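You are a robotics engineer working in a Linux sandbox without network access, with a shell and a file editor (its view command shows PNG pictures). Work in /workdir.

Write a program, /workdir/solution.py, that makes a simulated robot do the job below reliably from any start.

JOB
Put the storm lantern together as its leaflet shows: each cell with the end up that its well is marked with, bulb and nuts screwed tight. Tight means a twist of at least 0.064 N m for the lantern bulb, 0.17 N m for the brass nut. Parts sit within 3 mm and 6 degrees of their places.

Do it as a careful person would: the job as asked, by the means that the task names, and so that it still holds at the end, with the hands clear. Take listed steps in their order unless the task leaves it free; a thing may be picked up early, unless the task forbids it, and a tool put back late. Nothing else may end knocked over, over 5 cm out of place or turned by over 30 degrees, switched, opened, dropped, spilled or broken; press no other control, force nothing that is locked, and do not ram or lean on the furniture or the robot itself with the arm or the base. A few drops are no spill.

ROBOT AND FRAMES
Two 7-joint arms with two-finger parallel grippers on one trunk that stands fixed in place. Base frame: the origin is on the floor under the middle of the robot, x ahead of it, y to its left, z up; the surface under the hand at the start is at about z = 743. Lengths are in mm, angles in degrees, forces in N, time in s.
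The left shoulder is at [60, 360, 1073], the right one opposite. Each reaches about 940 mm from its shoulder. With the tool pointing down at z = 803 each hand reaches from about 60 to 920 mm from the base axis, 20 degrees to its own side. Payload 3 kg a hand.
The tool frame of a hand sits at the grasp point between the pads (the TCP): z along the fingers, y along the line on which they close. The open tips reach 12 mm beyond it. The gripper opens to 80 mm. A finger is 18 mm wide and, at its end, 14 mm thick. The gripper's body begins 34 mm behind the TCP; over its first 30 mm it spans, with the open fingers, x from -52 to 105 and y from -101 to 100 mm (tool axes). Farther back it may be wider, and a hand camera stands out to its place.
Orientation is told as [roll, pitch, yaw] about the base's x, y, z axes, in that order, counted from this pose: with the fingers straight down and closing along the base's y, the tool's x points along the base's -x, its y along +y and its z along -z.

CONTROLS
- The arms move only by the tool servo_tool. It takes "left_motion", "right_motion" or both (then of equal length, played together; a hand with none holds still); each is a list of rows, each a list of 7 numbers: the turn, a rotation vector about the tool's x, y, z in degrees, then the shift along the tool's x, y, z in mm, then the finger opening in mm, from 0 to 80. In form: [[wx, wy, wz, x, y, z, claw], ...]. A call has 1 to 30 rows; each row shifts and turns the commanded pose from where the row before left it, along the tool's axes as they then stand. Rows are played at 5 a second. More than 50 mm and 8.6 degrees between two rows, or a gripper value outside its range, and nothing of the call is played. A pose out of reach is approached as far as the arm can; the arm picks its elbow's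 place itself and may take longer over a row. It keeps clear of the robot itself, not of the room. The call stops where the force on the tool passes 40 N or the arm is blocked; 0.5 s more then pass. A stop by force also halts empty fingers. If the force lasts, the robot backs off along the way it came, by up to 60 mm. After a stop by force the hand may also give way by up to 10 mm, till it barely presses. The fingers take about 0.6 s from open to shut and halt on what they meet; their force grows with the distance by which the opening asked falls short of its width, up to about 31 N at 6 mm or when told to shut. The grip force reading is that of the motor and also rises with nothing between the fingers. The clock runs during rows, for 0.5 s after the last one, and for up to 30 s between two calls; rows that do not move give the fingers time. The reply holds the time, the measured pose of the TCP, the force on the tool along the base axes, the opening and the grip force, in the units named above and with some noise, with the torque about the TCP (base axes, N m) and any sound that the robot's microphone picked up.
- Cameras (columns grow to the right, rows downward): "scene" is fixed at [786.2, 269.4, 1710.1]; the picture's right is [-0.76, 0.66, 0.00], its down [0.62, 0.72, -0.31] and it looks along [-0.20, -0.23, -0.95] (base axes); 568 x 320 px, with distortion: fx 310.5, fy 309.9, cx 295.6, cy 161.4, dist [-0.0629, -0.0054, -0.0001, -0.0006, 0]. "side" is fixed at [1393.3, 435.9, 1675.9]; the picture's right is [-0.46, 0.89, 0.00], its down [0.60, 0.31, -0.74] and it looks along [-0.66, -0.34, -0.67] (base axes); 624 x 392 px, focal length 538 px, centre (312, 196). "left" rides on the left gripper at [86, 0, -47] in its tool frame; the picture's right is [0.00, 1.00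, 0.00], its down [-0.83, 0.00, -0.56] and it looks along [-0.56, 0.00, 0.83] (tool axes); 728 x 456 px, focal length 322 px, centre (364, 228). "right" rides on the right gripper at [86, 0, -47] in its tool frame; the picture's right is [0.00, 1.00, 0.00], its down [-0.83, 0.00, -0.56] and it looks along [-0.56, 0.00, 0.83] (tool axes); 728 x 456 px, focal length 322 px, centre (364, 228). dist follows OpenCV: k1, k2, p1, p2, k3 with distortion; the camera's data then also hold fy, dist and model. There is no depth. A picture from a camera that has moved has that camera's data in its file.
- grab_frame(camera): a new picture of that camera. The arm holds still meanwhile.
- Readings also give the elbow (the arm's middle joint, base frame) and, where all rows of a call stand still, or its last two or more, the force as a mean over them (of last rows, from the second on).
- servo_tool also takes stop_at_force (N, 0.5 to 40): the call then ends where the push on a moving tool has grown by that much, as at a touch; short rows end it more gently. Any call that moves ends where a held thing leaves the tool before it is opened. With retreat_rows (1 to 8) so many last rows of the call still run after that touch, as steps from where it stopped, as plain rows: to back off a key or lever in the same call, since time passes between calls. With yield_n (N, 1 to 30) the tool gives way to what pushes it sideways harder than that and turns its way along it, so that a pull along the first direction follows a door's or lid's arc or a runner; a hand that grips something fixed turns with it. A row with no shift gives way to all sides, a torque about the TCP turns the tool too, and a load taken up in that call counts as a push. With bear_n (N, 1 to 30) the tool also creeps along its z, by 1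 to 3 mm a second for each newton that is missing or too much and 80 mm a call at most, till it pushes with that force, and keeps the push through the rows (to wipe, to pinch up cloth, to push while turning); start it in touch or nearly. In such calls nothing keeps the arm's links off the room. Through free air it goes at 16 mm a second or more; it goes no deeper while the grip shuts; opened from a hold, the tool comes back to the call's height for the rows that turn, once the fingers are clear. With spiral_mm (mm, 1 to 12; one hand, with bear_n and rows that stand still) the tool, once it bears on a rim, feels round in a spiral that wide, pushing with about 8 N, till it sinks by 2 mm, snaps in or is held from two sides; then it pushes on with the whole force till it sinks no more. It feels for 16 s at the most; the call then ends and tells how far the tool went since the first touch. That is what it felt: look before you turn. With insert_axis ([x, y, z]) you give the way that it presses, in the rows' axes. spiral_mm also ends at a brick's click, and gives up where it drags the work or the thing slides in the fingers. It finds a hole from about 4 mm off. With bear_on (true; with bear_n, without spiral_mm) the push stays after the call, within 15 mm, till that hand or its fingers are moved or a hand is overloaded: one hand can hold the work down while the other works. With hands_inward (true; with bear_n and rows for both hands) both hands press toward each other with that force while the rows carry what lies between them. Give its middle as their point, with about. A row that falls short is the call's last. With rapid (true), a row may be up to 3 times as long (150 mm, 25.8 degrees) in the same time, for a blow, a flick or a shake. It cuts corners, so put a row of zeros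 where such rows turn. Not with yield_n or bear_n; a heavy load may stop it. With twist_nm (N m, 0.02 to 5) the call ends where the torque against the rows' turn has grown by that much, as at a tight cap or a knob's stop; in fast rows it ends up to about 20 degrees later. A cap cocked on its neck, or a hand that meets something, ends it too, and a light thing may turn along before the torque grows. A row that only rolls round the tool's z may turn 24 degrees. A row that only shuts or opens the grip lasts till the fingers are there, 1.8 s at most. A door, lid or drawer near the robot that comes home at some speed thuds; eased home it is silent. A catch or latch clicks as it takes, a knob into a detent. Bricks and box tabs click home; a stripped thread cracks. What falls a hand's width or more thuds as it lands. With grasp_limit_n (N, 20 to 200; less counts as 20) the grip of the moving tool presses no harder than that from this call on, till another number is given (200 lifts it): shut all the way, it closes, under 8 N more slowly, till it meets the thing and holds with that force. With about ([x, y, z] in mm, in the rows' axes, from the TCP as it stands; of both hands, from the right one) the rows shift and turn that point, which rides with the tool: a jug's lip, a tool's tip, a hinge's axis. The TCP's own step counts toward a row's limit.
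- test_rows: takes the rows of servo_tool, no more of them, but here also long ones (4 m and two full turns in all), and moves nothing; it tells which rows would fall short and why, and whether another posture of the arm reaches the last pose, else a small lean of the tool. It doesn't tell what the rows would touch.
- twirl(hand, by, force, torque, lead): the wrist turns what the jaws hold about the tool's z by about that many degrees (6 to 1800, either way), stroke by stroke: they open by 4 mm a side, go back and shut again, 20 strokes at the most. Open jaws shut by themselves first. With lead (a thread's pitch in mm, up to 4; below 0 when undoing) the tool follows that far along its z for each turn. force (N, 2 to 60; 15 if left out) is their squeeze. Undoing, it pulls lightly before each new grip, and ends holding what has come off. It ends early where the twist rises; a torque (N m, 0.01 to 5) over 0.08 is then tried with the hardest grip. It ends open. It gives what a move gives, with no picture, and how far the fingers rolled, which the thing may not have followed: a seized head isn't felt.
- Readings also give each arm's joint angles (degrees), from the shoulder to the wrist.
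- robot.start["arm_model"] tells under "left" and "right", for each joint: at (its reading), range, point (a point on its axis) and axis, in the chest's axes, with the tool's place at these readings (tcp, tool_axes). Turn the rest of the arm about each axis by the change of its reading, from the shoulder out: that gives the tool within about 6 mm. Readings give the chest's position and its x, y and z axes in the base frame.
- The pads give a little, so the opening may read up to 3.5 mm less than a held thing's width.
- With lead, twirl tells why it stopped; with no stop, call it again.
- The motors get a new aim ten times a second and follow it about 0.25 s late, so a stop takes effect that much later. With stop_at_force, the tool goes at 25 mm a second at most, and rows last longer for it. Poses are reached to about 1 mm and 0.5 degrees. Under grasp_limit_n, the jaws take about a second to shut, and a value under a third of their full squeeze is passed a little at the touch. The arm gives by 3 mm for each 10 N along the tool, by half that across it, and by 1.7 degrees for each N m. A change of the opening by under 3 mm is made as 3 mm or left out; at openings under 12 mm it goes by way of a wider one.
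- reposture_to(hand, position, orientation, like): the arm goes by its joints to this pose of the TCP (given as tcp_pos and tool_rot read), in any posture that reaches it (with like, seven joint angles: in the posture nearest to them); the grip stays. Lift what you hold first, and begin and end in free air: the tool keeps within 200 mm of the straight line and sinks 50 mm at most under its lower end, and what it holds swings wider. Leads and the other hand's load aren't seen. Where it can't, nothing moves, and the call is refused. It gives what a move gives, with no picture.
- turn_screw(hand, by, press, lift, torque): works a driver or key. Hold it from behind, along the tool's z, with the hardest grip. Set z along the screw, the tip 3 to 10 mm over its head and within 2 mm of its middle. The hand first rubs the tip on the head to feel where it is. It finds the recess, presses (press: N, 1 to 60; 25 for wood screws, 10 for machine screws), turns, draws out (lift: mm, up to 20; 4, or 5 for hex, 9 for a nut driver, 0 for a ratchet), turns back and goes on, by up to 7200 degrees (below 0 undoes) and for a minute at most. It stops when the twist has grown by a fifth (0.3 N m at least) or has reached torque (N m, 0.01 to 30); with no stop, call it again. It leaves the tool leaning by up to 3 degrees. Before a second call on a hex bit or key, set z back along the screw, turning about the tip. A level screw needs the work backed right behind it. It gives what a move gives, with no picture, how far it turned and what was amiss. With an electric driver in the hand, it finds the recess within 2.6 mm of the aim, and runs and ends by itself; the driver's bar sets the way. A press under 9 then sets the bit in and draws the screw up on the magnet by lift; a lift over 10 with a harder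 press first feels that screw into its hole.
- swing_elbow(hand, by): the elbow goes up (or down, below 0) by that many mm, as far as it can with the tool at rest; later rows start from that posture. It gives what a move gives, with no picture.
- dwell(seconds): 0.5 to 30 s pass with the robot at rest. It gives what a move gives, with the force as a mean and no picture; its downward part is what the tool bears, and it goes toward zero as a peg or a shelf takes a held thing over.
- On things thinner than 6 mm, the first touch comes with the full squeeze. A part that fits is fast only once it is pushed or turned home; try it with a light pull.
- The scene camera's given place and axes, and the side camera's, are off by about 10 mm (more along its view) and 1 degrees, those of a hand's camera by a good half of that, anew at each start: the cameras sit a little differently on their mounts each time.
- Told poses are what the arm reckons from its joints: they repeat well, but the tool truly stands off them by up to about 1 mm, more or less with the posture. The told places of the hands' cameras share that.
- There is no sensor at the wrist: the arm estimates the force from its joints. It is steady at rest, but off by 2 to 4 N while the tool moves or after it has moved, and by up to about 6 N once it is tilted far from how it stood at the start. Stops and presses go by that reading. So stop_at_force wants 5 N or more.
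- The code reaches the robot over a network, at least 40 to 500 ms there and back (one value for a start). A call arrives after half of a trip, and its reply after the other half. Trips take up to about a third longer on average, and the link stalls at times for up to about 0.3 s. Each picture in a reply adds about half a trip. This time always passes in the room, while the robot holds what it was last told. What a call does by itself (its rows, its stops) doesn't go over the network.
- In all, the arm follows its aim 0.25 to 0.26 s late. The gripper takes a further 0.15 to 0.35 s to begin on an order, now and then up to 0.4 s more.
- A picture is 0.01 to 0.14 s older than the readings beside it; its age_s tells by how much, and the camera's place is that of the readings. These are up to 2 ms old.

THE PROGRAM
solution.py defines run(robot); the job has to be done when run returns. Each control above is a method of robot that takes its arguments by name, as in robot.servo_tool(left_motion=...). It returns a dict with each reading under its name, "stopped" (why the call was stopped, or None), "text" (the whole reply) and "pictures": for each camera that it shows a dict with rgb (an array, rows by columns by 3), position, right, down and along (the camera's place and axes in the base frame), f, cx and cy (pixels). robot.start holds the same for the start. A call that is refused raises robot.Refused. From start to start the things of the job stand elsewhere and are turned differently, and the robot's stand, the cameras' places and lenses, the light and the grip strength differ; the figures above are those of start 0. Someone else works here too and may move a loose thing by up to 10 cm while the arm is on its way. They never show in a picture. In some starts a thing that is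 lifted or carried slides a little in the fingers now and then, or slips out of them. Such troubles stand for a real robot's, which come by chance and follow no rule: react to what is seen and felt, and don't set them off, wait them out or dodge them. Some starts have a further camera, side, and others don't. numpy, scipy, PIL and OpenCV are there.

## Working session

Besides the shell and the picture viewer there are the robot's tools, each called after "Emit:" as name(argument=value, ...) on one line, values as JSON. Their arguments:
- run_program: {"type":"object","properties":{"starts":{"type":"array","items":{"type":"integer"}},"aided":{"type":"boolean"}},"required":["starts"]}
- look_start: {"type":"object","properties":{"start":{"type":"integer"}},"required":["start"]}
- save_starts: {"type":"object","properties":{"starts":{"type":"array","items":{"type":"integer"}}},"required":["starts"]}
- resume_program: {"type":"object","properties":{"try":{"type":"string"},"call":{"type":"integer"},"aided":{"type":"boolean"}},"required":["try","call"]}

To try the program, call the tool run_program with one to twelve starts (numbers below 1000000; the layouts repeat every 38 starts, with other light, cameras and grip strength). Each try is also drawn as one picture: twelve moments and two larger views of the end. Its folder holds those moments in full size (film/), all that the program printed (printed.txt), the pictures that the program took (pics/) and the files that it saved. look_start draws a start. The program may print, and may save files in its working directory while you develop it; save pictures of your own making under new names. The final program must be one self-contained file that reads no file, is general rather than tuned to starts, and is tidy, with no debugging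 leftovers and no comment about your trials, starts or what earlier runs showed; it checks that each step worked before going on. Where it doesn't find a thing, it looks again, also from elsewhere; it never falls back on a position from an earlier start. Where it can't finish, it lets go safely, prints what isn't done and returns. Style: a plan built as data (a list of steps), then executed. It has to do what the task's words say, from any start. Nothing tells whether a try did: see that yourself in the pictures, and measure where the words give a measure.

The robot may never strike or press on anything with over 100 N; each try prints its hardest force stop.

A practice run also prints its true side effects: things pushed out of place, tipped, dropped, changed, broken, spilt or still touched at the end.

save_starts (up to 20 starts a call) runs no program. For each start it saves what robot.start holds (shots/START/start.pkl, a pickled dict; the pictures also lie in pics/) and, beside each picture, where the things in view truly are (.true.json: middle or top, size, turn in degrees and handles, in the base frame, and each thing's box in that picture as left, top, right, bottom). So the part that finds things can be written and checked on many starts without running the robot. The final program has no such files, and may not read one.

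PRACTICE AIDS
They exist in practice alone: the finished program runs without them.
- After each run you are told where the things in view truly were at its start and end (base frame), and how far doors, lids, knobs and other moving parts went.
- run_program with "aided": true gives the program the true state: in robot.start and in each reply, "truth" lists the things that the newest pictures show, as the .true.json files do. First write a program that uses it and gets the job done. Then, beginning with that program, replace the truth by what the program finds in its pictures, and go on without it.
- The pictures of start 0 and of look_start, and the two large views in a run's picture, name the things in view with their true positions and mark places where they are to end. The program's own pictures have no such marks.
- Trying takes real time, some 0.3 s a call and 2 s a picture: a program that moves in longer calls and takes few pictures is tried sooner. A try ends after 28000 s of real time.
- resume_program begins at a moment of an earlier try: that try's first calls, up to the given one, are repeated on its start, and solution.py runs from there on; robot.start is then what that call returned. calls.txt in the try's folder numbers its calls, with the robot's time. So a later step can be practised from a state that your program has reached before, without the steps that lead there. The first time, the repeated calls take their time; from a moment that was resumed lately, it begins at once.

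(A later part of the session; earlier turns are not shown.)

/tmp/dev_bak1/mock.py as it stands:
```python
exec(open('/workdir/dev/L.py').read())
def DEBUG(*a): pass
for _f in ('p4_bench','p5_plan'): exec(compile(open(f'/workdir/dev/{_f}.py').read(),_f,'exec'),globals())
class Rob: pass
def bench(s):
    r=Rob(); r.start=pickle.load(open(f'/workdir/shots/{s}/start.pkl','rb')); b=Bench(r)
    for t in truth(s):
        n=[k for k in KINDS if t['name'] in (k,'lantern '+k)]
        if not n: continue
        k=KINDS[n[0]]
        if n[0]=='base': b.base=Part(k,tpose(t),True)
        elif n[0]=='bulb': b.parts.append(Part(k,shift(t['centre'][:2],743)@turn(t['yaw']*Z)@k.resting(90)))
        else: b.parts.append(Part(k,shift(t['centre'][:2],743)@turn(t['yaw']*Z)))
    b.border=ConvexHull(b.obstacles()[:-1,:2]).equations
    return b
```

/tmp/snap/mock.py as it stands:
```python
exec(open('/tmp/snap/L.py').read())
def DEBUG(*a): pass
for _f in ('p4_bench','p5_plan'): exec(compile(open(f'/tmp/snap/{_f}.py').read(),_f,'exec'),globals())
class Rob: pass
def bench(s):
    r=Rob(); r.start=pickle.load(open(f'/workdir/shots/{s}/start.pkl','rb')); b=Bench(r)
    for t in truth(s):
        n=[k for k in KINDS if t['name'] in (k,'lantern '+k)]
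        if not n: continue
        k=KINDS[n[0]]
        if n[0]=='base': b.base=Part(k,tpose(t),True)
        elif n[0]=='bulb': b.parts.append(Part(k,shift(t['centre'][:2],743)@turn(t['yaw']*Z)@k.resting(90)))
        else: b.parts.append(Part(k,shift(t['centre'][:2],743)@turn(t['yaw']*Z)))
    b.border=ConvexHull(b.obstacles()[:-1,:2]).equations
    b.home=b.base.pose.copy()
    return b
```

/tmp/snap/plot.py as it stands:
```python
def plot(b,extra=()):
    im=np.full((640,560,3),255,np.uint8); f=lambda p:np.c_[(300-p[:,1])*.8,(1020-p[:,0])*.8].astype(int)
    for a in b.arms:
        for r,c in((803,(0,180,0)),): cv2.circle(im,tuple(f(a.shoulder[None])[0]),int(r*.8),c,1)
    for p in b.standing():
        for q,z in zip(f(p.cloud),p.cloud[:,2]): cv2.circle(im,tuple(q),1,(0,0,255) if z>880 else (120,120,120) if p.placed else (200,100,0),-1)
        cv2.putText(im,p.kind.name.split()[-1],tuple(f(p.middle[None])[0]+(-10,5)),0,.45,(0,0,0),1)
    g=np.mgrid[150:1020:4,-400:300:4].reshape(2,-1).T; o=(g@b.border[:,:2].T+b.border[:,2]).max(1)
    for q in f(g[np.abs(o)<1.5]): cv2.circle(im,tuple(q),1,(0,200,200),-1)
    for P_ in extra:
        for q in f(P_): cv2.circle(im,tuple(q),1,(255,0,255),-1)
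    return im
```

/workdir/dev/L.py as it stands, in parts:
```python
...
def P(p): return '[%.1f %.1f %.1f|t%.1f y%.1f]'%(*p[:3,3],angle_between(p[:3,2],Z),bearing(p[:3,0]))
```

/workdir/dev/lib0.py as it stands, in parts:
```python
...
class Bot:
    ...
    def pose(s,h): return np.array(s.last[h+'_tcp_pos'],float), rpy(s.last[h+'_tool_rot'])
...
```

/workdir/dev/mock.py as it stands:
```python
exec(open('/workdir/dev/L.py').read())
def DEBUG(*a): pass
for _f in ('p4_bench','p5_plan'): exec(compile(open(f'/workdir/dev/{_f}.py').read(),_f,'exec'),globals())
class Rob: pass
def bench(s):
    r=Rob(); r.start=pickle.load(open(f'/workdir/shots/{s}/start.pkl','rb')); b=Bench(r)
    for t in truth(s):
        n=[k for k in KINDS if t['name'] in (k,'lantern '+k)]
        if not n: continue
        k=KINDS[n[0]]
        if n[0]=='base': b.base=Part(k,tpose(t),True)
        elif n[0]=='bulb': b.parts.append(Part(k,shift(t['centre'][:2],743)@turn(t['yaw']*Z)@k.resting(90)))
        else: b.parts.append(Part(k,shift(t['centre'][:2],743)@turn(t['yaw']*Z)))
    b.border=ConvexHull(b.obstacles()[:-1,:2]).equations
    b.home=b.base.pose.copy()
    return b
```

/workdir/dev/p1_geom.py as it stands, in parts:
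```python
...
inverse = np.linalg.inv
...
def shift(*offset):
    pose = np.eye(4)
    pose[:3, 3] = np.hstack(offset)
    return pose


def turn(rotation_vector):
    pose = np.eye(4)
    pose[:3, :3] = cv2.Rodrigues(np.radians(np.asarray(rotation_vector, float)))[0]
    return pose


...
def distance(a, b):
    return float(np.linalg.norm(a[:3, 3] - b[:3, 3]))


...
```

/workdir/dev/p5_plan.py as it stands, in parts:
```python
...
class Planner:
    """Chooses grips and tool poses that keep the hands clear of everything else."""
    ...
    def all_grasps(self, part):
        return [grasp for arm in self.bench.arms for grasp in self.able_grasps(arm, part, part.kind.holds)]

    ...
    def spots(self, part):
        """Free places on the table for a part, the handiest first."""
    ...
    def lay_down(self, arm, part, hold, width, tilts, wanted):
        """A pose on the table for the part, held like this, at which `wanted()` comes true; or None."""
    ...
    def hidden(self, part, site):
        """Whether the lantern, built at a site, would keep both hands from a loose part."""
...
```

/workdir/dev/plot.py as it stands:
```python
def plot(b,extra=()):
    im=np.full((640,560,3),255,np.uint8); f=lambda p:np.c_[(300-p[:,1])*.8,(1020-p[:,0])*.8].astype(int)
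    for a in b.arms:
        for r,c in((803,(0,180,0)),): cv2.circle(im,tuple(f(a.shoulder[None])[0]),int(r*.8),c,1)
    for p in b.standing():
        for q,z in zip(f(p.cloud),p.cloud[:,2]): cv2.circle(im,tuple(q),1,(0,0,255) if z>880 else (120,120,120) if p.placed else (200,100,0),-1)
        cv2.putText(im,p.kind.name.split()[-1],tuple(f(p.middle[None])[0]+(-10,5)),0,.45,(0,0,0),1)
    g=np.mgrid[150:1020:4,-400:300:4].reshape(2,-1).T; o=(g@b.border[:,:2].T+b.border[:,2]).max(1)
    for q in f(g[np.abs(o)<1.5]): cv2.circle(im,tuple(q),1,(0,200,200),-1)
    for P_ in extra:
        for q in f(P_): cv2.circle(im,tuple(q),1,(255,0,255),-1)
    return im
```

```bash
cd /workdir/dev; cat > /tmp/t9.py <<'E'
exec(open('/workdir/dev/mock.py').read()); exec(open('/workdir/dev/plot.py').read())
b=bench(9); pl=Planner(b); b.base.pose=shift(692.5,-169.5,743)@turn(60*Z)
n=[p for p in b.parts if p.kind.name=='brass nut' and p.pose[0,3]>800][0]
print([s.tolist() for s in pl.spots(n)])
gs=sorted(pl.all_grasps(n),key=lambda g:g.cost)
for g in gs[:6]:
    print(g.arm.side,round(g.cost),P(n.pose@inverse(g.hold)),[ (lambda r: r is not None and P(r))(pl.lay_down(g.arm,n,g.hold,g.width,[0],w)) for w in (lambda:True, lambda: distance(n.pose,b.home)>140 and not pl.hidden(n,b.home))])
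cv2.imwrite('/tmp/pl.png',plot(b))
E
python3 /tmp/t9.py
```

```text
[[720, 90], [640, -30], [660, 70], [780, -250], [740, -10], [760, 130], [780, -310], [680, -270]]
right 24 [878.9 -193.4 759.4|t136.0 y75.0] [False, False]
right 26 [878.7 -194.2 758.9|t127.0 y75.0] [False, False]
```

View /tmp/pl.png

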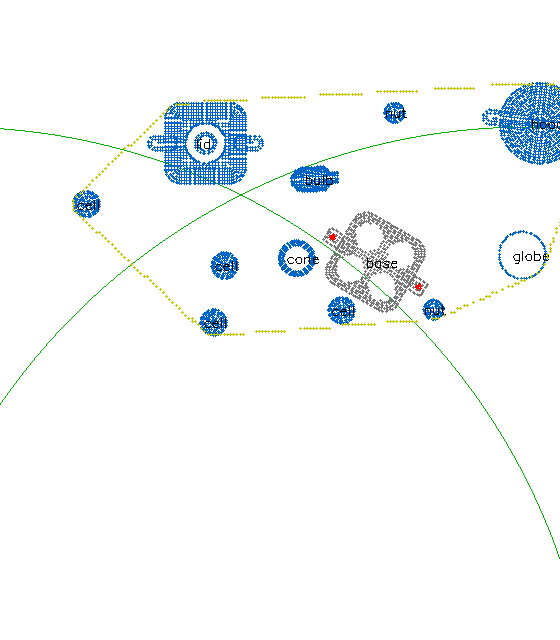

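```bash
cd /workdir/dev; python3 final.py; cp ../solution.py final_v2.py; wc ../solution.py; grep -c DEBUG ../solution.py; awk 'length>135' ../solution.py | cut -c1-80
```

```text
undefined []
2151 lines; longest 138
  2151  12763 105823 ../solution.py
0
        clear = joints is not None and arm.link_gap(joints, points) > 15 and all
```

Emit:
run_program(starts=[123,148,114,105,161,186,77,78,79,80,82,84])

```text
start 123: the program ran to its end; ended at 1866 s after 960 calls; force stops 0; side effects: none; picture: runs/049_start123/film.png
truly, at the start (base frame, mm): lantern base middle [742.0, -219.0, 829.0], turned 0.0 degrees; lantern cell middle [617.0, 33.0, 774.0], turned -12.0 degrees; lantern cell middle [632.0, -127.0, 774.0], turned 6.0 degrees; lantern cell middle [765.0, 192.0, 774.0], turned 23.0 degrees; lantern cell middle [688.0, 19.0, 774.0], turned -28.0 degrees; battery lid middle [841.0, 43.0, 765.0], turned -90.0 degrees; reflector cone middle [697.0, -71.0, 751.0], turned 41.0 degrees; lantern globe middle [701.0, -353.0, 781.0], turned 36.0 degrees; lantern hood middle [866.0, -375.0, 770.0], turned 83.0 degrees; lantern bulb middle [796.0, -93.0, 758.0], turned 94.0 degrees; brass nut middle [633.0, -242.0, 751.0], turned 166.0 degrees; brass nut middle [879.0, -193.0, 751.0], turned 111.0 degrees; large tier middle [653.0, 207.0, 756.0], turned -90.0 degrees; auger cap middle [625.0, 313.0, 757.0], turned -90.0 degrees; small tier middle [757.0, 281.0, 756.0], turned -90.0 degrees; smallest tier middle [701.0, 377.0, 756.0], turned -90.0 degrees
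truly, at the end (base frame, mm): lantern base middle [762.0, -214.0, 829.0], turned 1.0 degrees; lantern cell middle [739.0, -237.0, 780.0], turned -144.0 degrees; lantern cell middle [784.0, -190.0, 780.0], turned 175.0 degrees; lantern cell middle [739.0, -190.0, 780.0], turned 12.0 degrees; lantern cell middle [784.0, -236.0, 780.0], turned 169.0 degrees; battery lid middle [762.0, -214.0, 813.0], turned -179.0 degrees; reflector cone middle [762.0, -214.0, 825.0], turned -106.0 degrees; lantern globe middle [762.0, -213.0, 855.0], turned -138.0 degrees; lantern hood middle [762.0, -214.0, 914.0], turned 0.0 degrees; lantern bulb middle [762.0, -214.0, 850.0], turned -108.0 degrees; brass nut middle [824.0, -213.0, 906.0], turned 44.0 degrees; brass nut middle [700.0, -214.0, 906.0], turned -128.0 degrees
Trouble as I put on the reflector cone: the reflector cone sticks 10 mm above its seat.
Trouble as I put on the reflector cone: the right arm stopped in row 9 (right hand): the force on the tool changed by as much as was asked; the commanded pose now lies on the row's line, as far along as the tool got.
The lantern is put together.

start 148: the program ran to its end; ended at 1735 s after 889 calls; force stops 0; side effects: none; picture: runs/049_start148/film.png
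truly, at the start (base frame, mm): lantern base middle [802.0, -140.0, 829.0], turned 6.0 degrees; lantern cell middle [611.0, 79.0, 774.0], turned 171.0 degrees; lantern cell middle [654.0, 12.0, 774.0], turned -52.0 degrees; lantern cell middle [703.0, 123.0, 774.0], turned 82.0 degrees; lantern cell middle [724.0, 56.0, 774.0], turned -109.0 degrees; battery lid middle [846.0, 36.0, 765.0], turned -87.0 degrees; reflector cone middle [590.0, -215.0, 751.0], turned 89.0 degrees; lantern globe middle [672.0, -94.0, 781.0], turned -156.0 degrees; lantern hood middle [798.0, -388.0, 770.0], turned 6.0 degrees; lantern bulb middle [575.0, -115.0, 756.0], turned -109.0 degrees; brass nut middle [625.0, -373.0, 751.0], turned -160.0 degrees; brass nut middle [913.0, -213.0, 751.0], turned 118.0 degrees; large tier middle [653.0, 207.0, 756.0], turned -90.0 degrees; auger cap middle [625.0, 313.0, 757.0], turned -90.0 degrees; thumb nut middle [625.0, 383.0, 751.0], turned -90.0 degrees; small tier middle [757.0, 281.0, 756.0], turned -90.0 degrees
truly, at the end (base frame, mm): lantern base middle [763.0, -149.0, 829.0], turned -10.0 degrees; lantern cell middle [789.0, -132.0, 780.0], turned -31.0 degrees; lantern cell middle [736.0, -168.0, 780.0], turned -72.0 degrees; lantern cell middle [744.0, -122.0, 780.0], turned -72.0 degrees; lantern cell middle [781.0, -176.0, 780.0], turned -117.0 degrees; battery lid middle [763.0, -150.0, 813.0], turned 170.0 degrees; reflector cone middle [763.0, -150.0, 825.0], turned -85.0 degrees; lantern globe middle [764.0, -150.0, 855.0], turned 169.0 degrees; lantern hood middle [763.0, -149.0, 914.0], turned -10.0 degrees; lantern bulb middle [763.0, -150.0, 850.0], turned -147.0 degrees; brass nut middle [702.0, -138.0, 906.0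], turned 175.0 degrees; brass nut middle [824.0, -160.0, 906.0], turned -161.0 degrees
Trouble as I bring everything within reach: the right arm falls short of its goal.
The lantern is put together.

start 114: the program ran to its end; ended at 1524 s after 752 calls; force stops 0; side effects: ln globe on the floor; picture: runs/049_start114/film.png
truly, at the start (base frame, mm): lantern base middle [562.0, -34.0, 829.0], turned -73.0 degrees; lantern cell middle [792.0, 155.0, 774.0], turned 101.0 degrees; lantern cell middle [731.0, 157.0, 774.0], turned 51.0 degrees; lantern cell middle [765.0, 93.0, 774.0], turned -156.0 degrees; lantern cell middle [745.0, -35.0, 774.0], turned 150.0 degrees; battery lid middle [733.0, -149.0, 765.0], turned -17.0 degrees; reflector cone middle [631.0, 104.0, 751.0], turned -74.0 degrees; lantern globe middle [339.0, 145.0, 781.0], turned 129.0 degrees; lantern hood middle [355.0, -87.0, 770.0], turned 63.0 degrees; lantern bulb middle [442.0, 67.0, 758.0], turned 10.0 degrees; brass nut middle [423.0, 129.0, 751.0], turned 75.0 degrees; brass nut middle [352.0, 65.0, 751.0], turned -94.0 degrees; spinner crank middle [700.0, -564.0, 1028.0], turned to 0.0 degrees (shut 0.0, open 360.0); storm lantern leaflet middle [525.0, -369.0, 873.0], turned 170.0 degrees; lid middle [880.0, -570.0, 1093.0], turned 80.0 degrees; salad oil bottle middle [880.0, -570.0, 999.0], turned 80.0 degrees
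truly, at the end (base frame, mm): 
truly, parts that move: spinner crank turns from 0 (shut) to 360 (open) degrees: 0 at the start, 0 to 0 on the way, 0 at the end
Trouble as I put on the globe: the right arm stopped in row 3 (right hand): the held thing left the tool; the commanded pose is now the measured one.
Trouble as I put on the globe: the globe is not in sight.
Trouble as I put on the globe: the globe is not in sight.
Trouble as I put on the globe: the globe is not in sight.
Trouble as I put on the globe: the globe is not in sight.
Not done: put on the globe; put on the hood; set the first nut on its rod; run the first nut down; set the second nut on its rod; run the second nut down; screw the second nut tight; screw the first nut tight; go over the second nut again.

start 105: the program ran to its end; ended at 1471 s after 815 calls; force stops 0; side effects: none; picture: runs/049_start105/film.png
truly, at the start (base frame, mm): lantern base middle [488.0, -169.0, 829.0], turned 56.0 degrees; lantern cell middle [805.0, 57.0, 774.0], turned -75.0 degrees; lantern cell middle [405.0, 85.0, 774.0], turned 95.0 degrees; lantern cell middle [882.0, -22.0, 774.0], turned -170.0 degrees; lantern cell middle [730.0, 56.0, 774.0], turned -154.0 degrees; battery lid middle [654.0, -89.0, 765.0], turned -93.0 degrees; reflector cone middle [673.0, 137.0, 751.0], turned -21.0 degrees; lantern globe middle [301.0, 57.0, 781.0], turned -57.0 degrees; lantern hood middle [330.0, -100.0, 770.0], turned -101.0 degrees; lantern bulb middle [516.0, 0.0, 758.0], turned -161.0 degrees; brass nut middle [430.0, 21.0, 751.0], turned 57.0 degrees; brass nut middle [631.0, 28.0, 751.0], turned -120.0 degrees; storm lantern leaflet middle [609.0, -410.0, 873.0], turned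 179.0 degrees; spinner crank middle [700.0, -564.0, 1028.0], turned to 0.0 degrees (shut 0.0, open 360.0); large tier middle [907.0, 97.0, 756.0], turned 180.0 degrees
truly, at the end (base frame, mm): lantern base middle [487.0, -167.0, 829.0], turned 58.0 degrees; lantern cell middle [455.0, -173.0, 780.0], turned 61.0 degrees; lantern cell middle [480.0, -135.0, 780.0], turned -78.0 degrees; lantern cell middle [494.0, -198.0, 780.0], turned -91.0 degrees; lantern cell middle [519.0, -159.0, 780.0], turned -131.0 degrees; battery lid middle [487.0, -167.0, 813.0], turned -122.0 degrees; reflector cone middle [486.0, -167.0, 825.0], turned -67.0 degrees; lantern globe middle [487.0, -167.0, 855.0], turned -54.0 degrees; lantern hood middle [488.0, -167.0, 914.0], turned -122.0 degrees; lantern bulb middle [487.0, -167.0, 850.0], turned -68.0 degrees; brass nut middle [520.0, -114.0, 906.0], turned 138.0 degrees; brass nut middle [454.0, -219.0, 906.0], turned -105.0 degrees; spinner crank middle [700.0, -564.0, 1028.0], turned to 0.0 degrees (shut 0.0, open 360.0)
truly, parts that move: spinner crank turns from 0 (shut) to 360 (open) degrees: 0 at the start, 0 to 0 on the way, 0 at the end
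Trouble as I put in a cell with its minus end up: the left arm stopped in row 7 (left hand): the held thing left the tool; the commanded pose is now the measured one.
The lantern is put together.

start 161: the program ran to its end; ended at 1723 s after 824 calls; force stops 1, the hardest at 40 N; side effects: none; picture: runs/049_start161/film.png
truly, at the start (base frame, mm): lantern base middle [742.0, -219.0, 829.0], turned 0.0 degrees; lantern cell middle [617.0, 33.0, 774.0], turned -12.0 degrees; lantern cell middle [632.0, -127.0, 774.0], turned 6.0 degrees; lantern cell middle [765.0, 192.0, 774.0], turned 23.0 degrees; lantern cell middle [688.0, 19.0, 774.0], turned -28.0 degrees; battery lid middle [841.0, 43.0, 765.0], turned -90.0 degrees; reflector cone middle [697.0, -71.0, 751.0], turned 41.0 degrees; lantern globe middle [701.0, -353.0, 781.0], turned 36.0 degrees; lantern hood middle [866.0, -375.0, 770.0], turned 83.0 degrees; lantern bulb middle [796.0, -93.0, 758.0], turned 94.0 degrees; brass nut middle [633.0, -242.0, 751.0], turned 166.0 degrees; brass nut middle [879.0, -193.0, 751.0], turned 111.0 degrees; large tier middle [653.0, 207.0, 756.0], turned -90.0 degrees; auger cap middle [625.0, 313.0, 757.0], turned -90.0 degrees; small tier middle [757.0, 281.0, 756.0], turned -90.0 degrees; thumb nut middle [625.0, 383.0, 751.0], turned -90.0 degrees
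truly, at the end (base frame, mm): lantern base middle [745.0, -214.0, 829.0], turned 1.0 degrees; lantern cell middle [722.0, -237.0, 780.0], turned -156.0 degrees; lantern cell middle [768.0, -190.0, 780.0], turned 176.0 degrees; lantern cell middle [722.0, -191.0, 780.0], turned 12.0 degrees; lantern cell middle [767.0, -237.0, 780.0], turned 176.0 degrees; battery lid middle [745.0, -214.0, 813.0], turned -179.0 degrees; reflector cone middle [746.0, -215.0, 825.0], turned -59.0 degrees; lantern globe middle [746.0, -214.0, 855.0], turned 1.0 degrees; lantern hood middle [745.0, -214.0, 914.0], turned 0.0 degrees; lantern bulb middle [745.0, -214.0, 850.0], turned -129.0 degrees; brass nut middle [636.0, -224.0, 756.0], turned 167.0 degrees; brass nut middle [807.0, -213.0, 906.0], turned -164.0 degrees
Trouble as I set the first nut on its rod: the right arm stopped (right hand): the held thing left the tool; the commanded pose is now the measured one.
Trouble as I set the first nut on its rod: the right arm stopped in row 3 (right hand): the held thing left the tool; the commanded pose is now the measured one.
Trouble as I set the second nut on its rod: the right arm stopped in row 4 (right hand): the held thing left the tool; the commanded pose is now the measured one.
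Trouble as I set the second nut on its rod: no hand can get at the brass nut.
Trouble as I set the second nut on its rod: no hand can get at the brass nut.
Trouble as I set the second nut on its rod: no hand can get at the brass nut.
Trouble as I set the second nut on its rod: no hand can get at the brass nut.
Not done: set the second nut on its rod; run the second nut down; screw the second nut tight; screw the first nut tight; go over the second nut again.

start 186: the program ran to its end; ended at 1683 s after 864 calls; force stops 0; side effects: none; picture: runs/049_start186/film.png
truly, at the start (base frame, mm): lantern base middle [802.0, -140.0, 829.0], turned 6.0 degrees; lantern cell middle [611.0, 79.0, 774.0], turned 171.0 degrees; lantern cell middle [654.0, 12.0, 774.0], turned -52.0 degrees; lantern cell middle [703.0, 123.0, 774.0], turned 82.0 degrees; lantern cell middle [724.0, 56.0, 774.0], turned -109.0 degrees; battery lid middle [846.0, 36.0, 765.0], turned -87.0 degrees; reflector cone middle [590.0, -215.0, 751.0], turned 89.0 degrees; lantern globe middle [672.0, -94.0, 781.0], turned -156.0 degrees; lantern hood middle [798.0, -388.0, 770.0], turned 6.0 degrees; lantern bulb middle [575.0, -115.0, 756.0], turned -109.0 degrees; brass nut middle [625.0, -373.0, 751.0], turned -160.0 degrees; brass nut middle [913.0, -213.0, 751.0], turned 118.0 degrees; large tier middle [653.0, 207.0, 756.0], turned -90.0 degrees; auger cap middle [625.0, 313.0, 757.0], turned -90.0 degrees; small tier middle [757.0, 281.0, 756.0], turned -90.0 degrees; thumb nut middle [625.0, 383.0, 751.0], turned -90.0 degrees
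truly, at the end (base frame, mm): lantern base middle [762.0, -152.0, 829.0], turned -9.0 degrees; lantern cell middle [736.0, -171.0, 780.0], turned 5.0 degrees; lantern cell middle [788.0, -133.0, 780.0], turned 10.0 degrees; lantern cell middle [744.0, -126.0, 780.0], turned -71.0 degrees; lantern cell middle [781.0, -178.0, 780.0], turned -120.0 degrees; battery lid middle [763.0, -152.0, 813.0], turned 171.0 degrees; reflector cone middle [762.0, -151.0, 825.0], turned 52.0 degrees; lantern globe middle [763.0, -151.0, 855.0], turned -20.0 degrees; lantern hood middle [763.0, -151.0, 914.0], turned 171.0 degrees; lantern bulb middle [763.0, -152.0, 850.0], turned -138.0 degrees; brass nut middle [701.0, -142.0, 906.0], turned -174.0 degrees; brass nut middle [823.0, -161.0, 906.0], turned 161.0 degrees
The lantern is put together.

start 77: the program ran to its end; ended at 1577 s after 797 calls; force stops 0; side effects: none; picture: runs/049_start77/film.png
truly, at the start (base frame, mm): lantern base middle [532.0, -87.0, 829.0], turned 92.0 degrees; lantern cell middle [818.0, 155.0, 774.0], turned 92.0 degrees; lantern cell middle [715.0, 118.0, 774.0], turned -175.0 degrees; lantern cell middle [741.0, 65.0, 774.0], turned -166.0 degrees; lantern cell middle [551.0, 87.0, 774.0], turned 150.0 degrees; battery lid middle [702.0, -57.0, 765.0], turned -155.0 degrees; reflector cone middle [479.0, 29.0, 751.0], turned -166.0 degrees; lantern globe middle [294.0, 105.0, 781.0], turned 111.0 degrees; lantern hood middle [349.0, -99.0, 770.0], turned 27.0 degrees; lantern bulb middle [379.0, 52.0, 758.0], turned 134.0 degrees; brass nut middle [641.0, 127.0, 751.0], turned -113.0 degrees; brass nut middle [642.0, 78.0, 751.0], turned -119.0 degrees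; storm lantern leaflet middle [490.0, -384.0, 873.0], turned 178.0 degrees; spinner crank middle [700.0, -564.0, 1028.0], turned to 0.0 degrees (shut 0.0, open 360.0); largest tier middle [915.0, -123.0, 756.0], turned 180.0 degrees
truly, at the end (base frame, mm): lantern base middle [532.0, -87.0, 829.0], turned 91.0 degrees; lantern cell middle [509.0, -110.0, 780.0], turned -16.0 degrees; lantern cell middle [555.0, -109.0, 780.0], turned -28.0 degrees; lantern cell middle [555.0, -63.0, 780.0], turned -9.0 degrees; lantern cell middle [508.0, -64.0, 780.0], turned 36.0 degrees; battery lid middle [531.0, -87.0, 813.0], turned 92.0 degrees; reflector cone middle [531.0, -88.0, 825.0], turned -118.0 degrees; lantern globe middle [532.0, -87.0, 855.0], turned 62.0 degrees; lantern hood middle [532.0, -86.0, 914.0], turned 91.0 degrees; lantern bulb middle [531.0, -87.0, 850.0], turned 145.0 degrees; brass nut middle [530.0, -25.0, 906.0], turned 142.0 degrees; brass nut middle [533.0, -149.0, 906.0], turned 117.0 degrees; spinner crank middle [700.0, -564.0, 1028.0], turned to 0.0 degrees (shut 0.0, open 360.0); storm lantern leaflet middle [490.0, -384.0, 873.0], turned 178.0 degrees
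truly, parts that move: spinner crank turns from 0 (shut) to 360 (open) degrees: 0 at the start, 0 to 0 on the way, 0 at the end
The lantern is put together.

start 78: the program ran to its end; ended at 1550 s after 850 calls; force stops 0; side effects: none; picture: runs/049_start78/film.png
truly, at the start (base frame, mm): lantern base middle [499.0, -63.0, 829.0], turned -17.0 degrees; lantern cell middle [796.0, 126.0, 774.0], turned -99.0 degrees; lantern cell middle [610.0, 157.0, 774.0], turned -119.0 degrees; lantern cell middle [851.0, 45.0, 774.0], turned 8.0 degrees; lantern cell middle [691.0, 130.0, 774.0], turned -131.0 degrees; battery lid middle [721.0, -51.0, 765.0], turned 102.0 degrees; reflector cone middle [412.0, 131.0, 751.0], turned 176.0 degrees; lantern globe middle [333.0, 119.0, 781.0], turned 6.0 degrees; lantern hood middle [333.0, -25.0, 770.0], turned 97.0 degrees; lantern bulb middle [490.0, 73.0, 758.0], turned -170.0 degrees; brass nut middle [487.0, 163.0, 751.0], turned -137.0 degrees; brass nut middle [645.0, 73.0, 751.0], turned 10.0 degrees; storm lantern leaflet middle [664.0, -317.0, 873.0], turned -172.0 degrees; large tier middle [907.0, 147.0, 756.0], turned 180.0 degrees; salad spinner middle [700.0, -673.0, 980.0], turned 90.0 degrees
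truly, at the end (base frame, mm): lantern base middle [498.0, -63.0, 829.0], turned -19.0 degrees; lantern cell middle [485.0, -33.0, 780.0], turned 55.0 degrees; lantern cell middle [469.0, -77.0, 780.0], turned -180.0 degrees; lantern cell middle [512.0, -92.0, 780.0], turned 112.0 degrees; lantern cell middle [527.0, -48.0, 780.0], turned 16.0 degrees; battery lid middle [499.0, -63.0, 813.0], turned -19.0 degrees; reflector cone middle [499.0, -64.0, 825.0], turned 152.0 degrees; lantern globe middle [499.0, -63.0, 855.0], turned 163.0 degrees; lantern hood middle [499.0, -63.0, 914.0], turned -19.0 degrees; lantern bulb middle [499.0, -63.0, 850.0], turned -43.0 degrees; brass nut middle [440.0, -42.0, 906.0], turned 172.0 degrees; brass nut middle [557.0, -83.0, 906.0], turned 9.0 degrees; spinner crank middle [700.0, -514.0, 1028.0], turned to 0.0 degrees (shut 0.0, open 360.0)
truly, parts that move: spinner crank turns from 0 (shut) to 360 (open) degrees: 0 at the start, 0 to 0 on the way, 0 at the end
Trouble as I put on the hood: the left arm stopped in row 6 (left hand): the held thing left the tool; the commanded pose is now the measured one.
The lantern is put together.

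start 79: the program ran to its end; ended at 1355 s after 780 calls; force stops 0; side effects: none; picture: runs/049_start79/film.png
truly, at the start (base frame, mm): lantern base middle [501.0, -126.0, 829.0], turned -180.0 degrees; lantern cell middle [784.0, 84.0, 774.0], turned 7.0 degrees; lantern cell middle [693.0, 158.0, 774.0], turned 93.0 degrees; lantern cell middle [784.0, 0.0, 774.0], turned -164.0 degrees; lantern cell middle [598.0, 105.0, 774.0], turned 138.0 degrees; battery lid middle [755.0, -151.0, 765.0], turned 102.0 degrees; reflector cone middle [662.0, 21.0, 751.0], turned -79.0 degrees; lantern globe middle [319.0, 31.0, 781.0], turned -12.0 degrees; lantern hood middle [330.0, -150.0, 770.0], turned 65.0 degrees; lantern bulb middle [408.0, 88.0, 758.0], turned -135.0 degrees; brass nut middle [414.0, -17.0, 751.0], turned 113.0 degrees; brass nut middle [295.0, 161.0, 751.0], turned 96.0 degrees; storm lantern leaflet middle [536.0, -383.0, 873.0], turned 173.0 degrees; spinner crank middle [700.0, -564.0, 1028.0], turned to 0.0 degrees (shut 0.0, open 360.0); lid middle [880.0, -570.0, 1093.0], turned 80.0 degrees
truly, at the end (base frame, mm): lantern base middle [504.0, -124.0, 829.0], turned 179.0 degrees; lantern cell middle [526.0, -148.0, 780.0], turned 87.0 degrees; lantern cell middle [481.0, -147.0, 780.0], turned 52.0 degrees; lantern cell middle [481.0, -100.0, 780.0], turned 54.0 degrees; lantern cell middle [527.0, -101.0, 780.0], turned -84.0 degrees; battery lid middle [504.0, -124.0, 813.0], turned 179.0 degrees; reflector cone middle [505.0, -124.0, 825.0], turned -19.0 degrees; lantern globe middle [505.0, -125.0, 855.0], turned -18.0 degrees; lantern hood middle [504.0, -124.0, 914.0], turned 179.0 degrees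; lantern bulb middle [504.0, -124.0, 850.0], turned -127.0 degrees; brass nut middle [566.0, -125.0, 906.0], turned -136.0 degrees; brass nut middle [442.0, -123.0, 906.0], turned -41.0 degrees; spinner crank middle [700.0, -564.0, 1028.0], turned to 0.0 degrees (shut 0.0, open 360.0); storm lantern leaflet middle [536.0, -383.0, 873.0], turned 173.0 degrees
truly, parts that move: spinner crank turns from 0 (shut) to 360 (open) degrees: 0 at the start, 0 to 0 on the way, 0 at the end
The lantern is put together.

start 80: the program ran to its end; ended at 1403 s after 821 calls; force stops 0; side effects: none; picture: runs/049_start80/film.png
truly, at the start (base frame, mm): lantern base middle [621.0, -124.0, 829.0], turned -113.0 degrees; lantern cell middle [830.0, 62.0, 774.0], turned -92.0 degrees; lantern cell middle [779.0, 115.0, 774.0], turned 93.0 degrees; lantern cell middle [896.0, 62.0, 774.0], turned 171.0 degrees; lantern cell middle [613.0, 34.0, 774.0], turned -25.0 degrees; battery lid middle [793.0, -84.0, 765.0], turned 70.0 degrees; reflector cone middle [697.0, 162.0, 751.0], turned -86.0 degrees; lantern globe middle [388.0, 149.0, 781.0], turned 38.0 degrees; lantern hood middle [450.0, 9.0, 770.0], turned -109.0 degrees; lantern bulb middle [520.0, 148.0, 758.0], turned 63.0 degrees; brass nut middle [694.0, 102.0, 751.0], turned -63.0 degrees; brass nut middle [715.0, 29.0, 751.0], turned 7.0 degrees; storm lantern leaflet middle [731.0, -392.0, 873.0], turned 175.0 degrees; spinner crank middle [800.0, -564.0, 1028.0], turned to 0.0 degrees (shut 0.0, open 360.0)
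truly, at the end (base frame, mm): lantern base middle [620.0, -122.0, 829.0], turned -120.0 degrees; lantern cell middle [652.0, -114.0, 780.0], turned -12.0 degrees; lantern cell middle [629.0, -154.0, 780.0], turned -152.0 degrees; lantern cell middle [588.0, -130.0, 780.0], turned -60.0 degrees; lantern cell middle [612.0, -90.0, 780.0], turned 119.0 degrees; battery lid middle [620.0, -122.0, 813.0], turned -120.0 degrees; reflector cone middle [620.0, -122.0, 825.0], turned 140.0 degrees; lantern globe middle [621.0, -122.0, 855.0], turned -3.0 degrees; lantern hood middle [620.0, -121.0, 914.0], turned -120.0 degrees; lantern bulb middle [620.0, -122.0, 850.0], turned -66.0 degrees; brass nut middle [651.0, -68.0, 906.0], turned 180.0 degrees; brass nut middle [589.0, -175.0, 906.0], turned -127.0 degrees
truly, parts that move: spinner crank turns from 0 (shut) to 360 (open) degrees: 0 at the start, 0 to 0 on the way, 0 at the end
The lantern is put together.

start 82: the program ran to its end; ended at 1522 s after 796 calls; force stops 0; side effects: none; picture: runs/049_start82/film.png
truly, at the start (base frame, mm): lantern base middle [578.0, -148.0, 829.0], turned 121.0 degrees; lantern cell middle [725.0, 33.0, 774.0], turned -147.0 degrees; lantern cell middle [402.0, 31.0, 774.0], turned 66.0 degrees; lantern cell middle [813.0, 70.0, 774.0], turned -65.0 degrees; lantern cell middle [650.0, 3.0, 774.0], turned 151.0 degrees; battery lid middle [757.0, -114.0, 765.0], turned -30.0 degrees; reflector cone middle [717.0, 110.0, 751.0], turned -148.0 degrees; lantern globe middle [303.0, 67.0, 781.0], turned -111.0 degrees; lantern hood middle [386.0, -147.0, 770.0], turned -110.0 degrees; lantern bulb middle [571.0, 148.0, 758.0], turned 66.0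 degrees; brass nut middle [356.0, 162.0, 751.0], turned -157.0 degrees; brass nut middle [534.0, -3.0, 751.0], turned -146.0 degrees; storm lantern leaflet middle [646.0, -386.0, 873.0], turned -172.0 degrees; spinner crank middle [750.0, -564.0, 1028.0], turned to 0.0 degrees (shut 0.0, open 360.0); largest tier middle [965.0, -123.0, 756.0], turned 180.0 degrees
truly, at the end (base frame, mm): lantern base middle [578.0, -149.0, 829.0], turned 118.0 degrees; lantern cell middle [588.0, -118.0, 780.0], turned 0.0 degrees; lantern cell middle [547.0, -140.0, 780.0], turned -7.0 degrees; lantern cell middle [568.0, -180.0, 780.0], turned 143.0 degrees; lantern cell middle [610.0, -158.0, 780.0], turned -162.0 degrees; battery lid middle [578.0, -149.0, 813.0], turned 119.0 degrees; reflector cone middle [578.0, -149.0, 825.0], turned -43.0 degrees; lantern globe middle [578.0, -148.0, 855.0], turned -178.0 degrees; lantern hood middle [578.0, -149.0, 914.0], turned -62.0 degrees; lantern bulb middle [578.0, -149.0, 850.0], turned -8.0 degrees; brass nut middle [608.0, -203.0, 906.0], turned -140.0 degrees; brass nut middle [549.0, -94.0, 906.0], turned -52.0 degrees
truly, parts that move: spinner crank turns from 0 (shut) to 360 (open) degrees: 0 at the start, 0 to 0 on the way, 0 at the end
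The lantern is put together.

start 84: the program ran to its end; ended at 1554 s after 758 calls; force stops 0; side effects: none; picture: runs/049_start84/film.png
truly, at the start (base frame, mm): lantern base middle [618.0, 82.0, 829.0], turned -6.0 degrees; lantern cell middle [796.0, 203.0, 774.0], turned 157.0 degrees; lantern cell middle [628.0, 206.0, 774.0], turned 6.0 degrees; lantern cell middle [774.0, 85.0, 774.0], turned -95.0 degrees; lantern cell middle [636.0, -87.0, 774.0], turned 10.0 degrees; battery lid middle [781.0, -64.0, 765.0], turned 174.0 degrees; reflector cone middle [550.0, -96.0, 751.0], turned 38.0 degrees; lantern globe middle [347.0, 118.0, 781.0], turned -162.0 degrees; lantern hood middle [389.0, -23.0, 770.0], turned -86.0 degrees; lantern bulb middle [492.0, 66.0, 758.0], turned 61.0 degrees; brass nut middle [415.0, 193.0, 751.0], turned 34.0 degrees; brass nut middle [484.0, -37.0, 751.0], turned 13.0 degrees; storm lantern leaflet middle [586.0, -326.0, 873.0], turned 168.0 degrees; spinner crank middle [750.0, -514.0, 1028.0], turned to 0.0 degrees (shut 0.0, open 360.0)
truly, at the end (base frame, mm): lantern base middle [621.0, 82.0, 829.0], turned -8.0 degrees; lantern cell middle [641.0, 55.0, 780.0], turned -9.0 degrees; lantern cell middle [595.0, 61.0, 780.0], turned -41.0 degrees; lantern cell middle [601.0, 108.0, 780.0], turned -42.0 degrees; lantern cell middle [647.0, 101.0, 780.0], turned 172.0 degrees; battery lid middle [621.0, 81.0, 813.0], turned -8.0 degrees; reflector cone middle [622.0, 81.0, 825.0], turned 52.0 degrees; lantern globe middle [621.0, 81.0, 855.0], turned -155.0 degrees; lantern hood middle [621.0, 81.0, 914.0], turned 172.0 degrees; lantern bulb middle [621.0, 81.0, 850.0], turned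 -45.0 degrees; brass nut middle [682.0, 73.0, 906.0], turned 99.0 degrees; brass nut middle [559.0, 90.0, 906.0], turned 32.0 degrees; spinner crank middle [750.0, -514.0, 1028.0], turned to 0.0 degrees (shut 0.0, open 360.0)
truly, parts that move: spinner crank turns from 0 (shut) to 360 (open) degrees: 0 at the start, 0 to 0 on the way, 0 at the end
The lantern is put together.
```

```bash
cd /workdir/runs/049_start114; ls; ls pics | wc -l; ls film; grep -n "left the tool" calls.txt | cut -c1-300; head -5 calls.txt | cut -c1-300; cd ../049_start161; grep -n "left the tool\|force" calls.txt | grep -v "stop_at_force" | cut -c1-300 | head
```

```text
calls.txt
film
film.png
pics
printed.txt
solution.py
454
00_0s.png
01_38s.png
02_111s.png
03_162s.png
04_236s.png
05_379s.png
06_527s.png
07_803s.png
08_944s.png
09_1106s.png
10_1364s.png
11_1524s.png
1 2.5 s reposture_to
2 4.2 s reposture_to
3 4.4 s grab_frame
4 9.2 s reposture_to
5 9.5 s grab_frame
```

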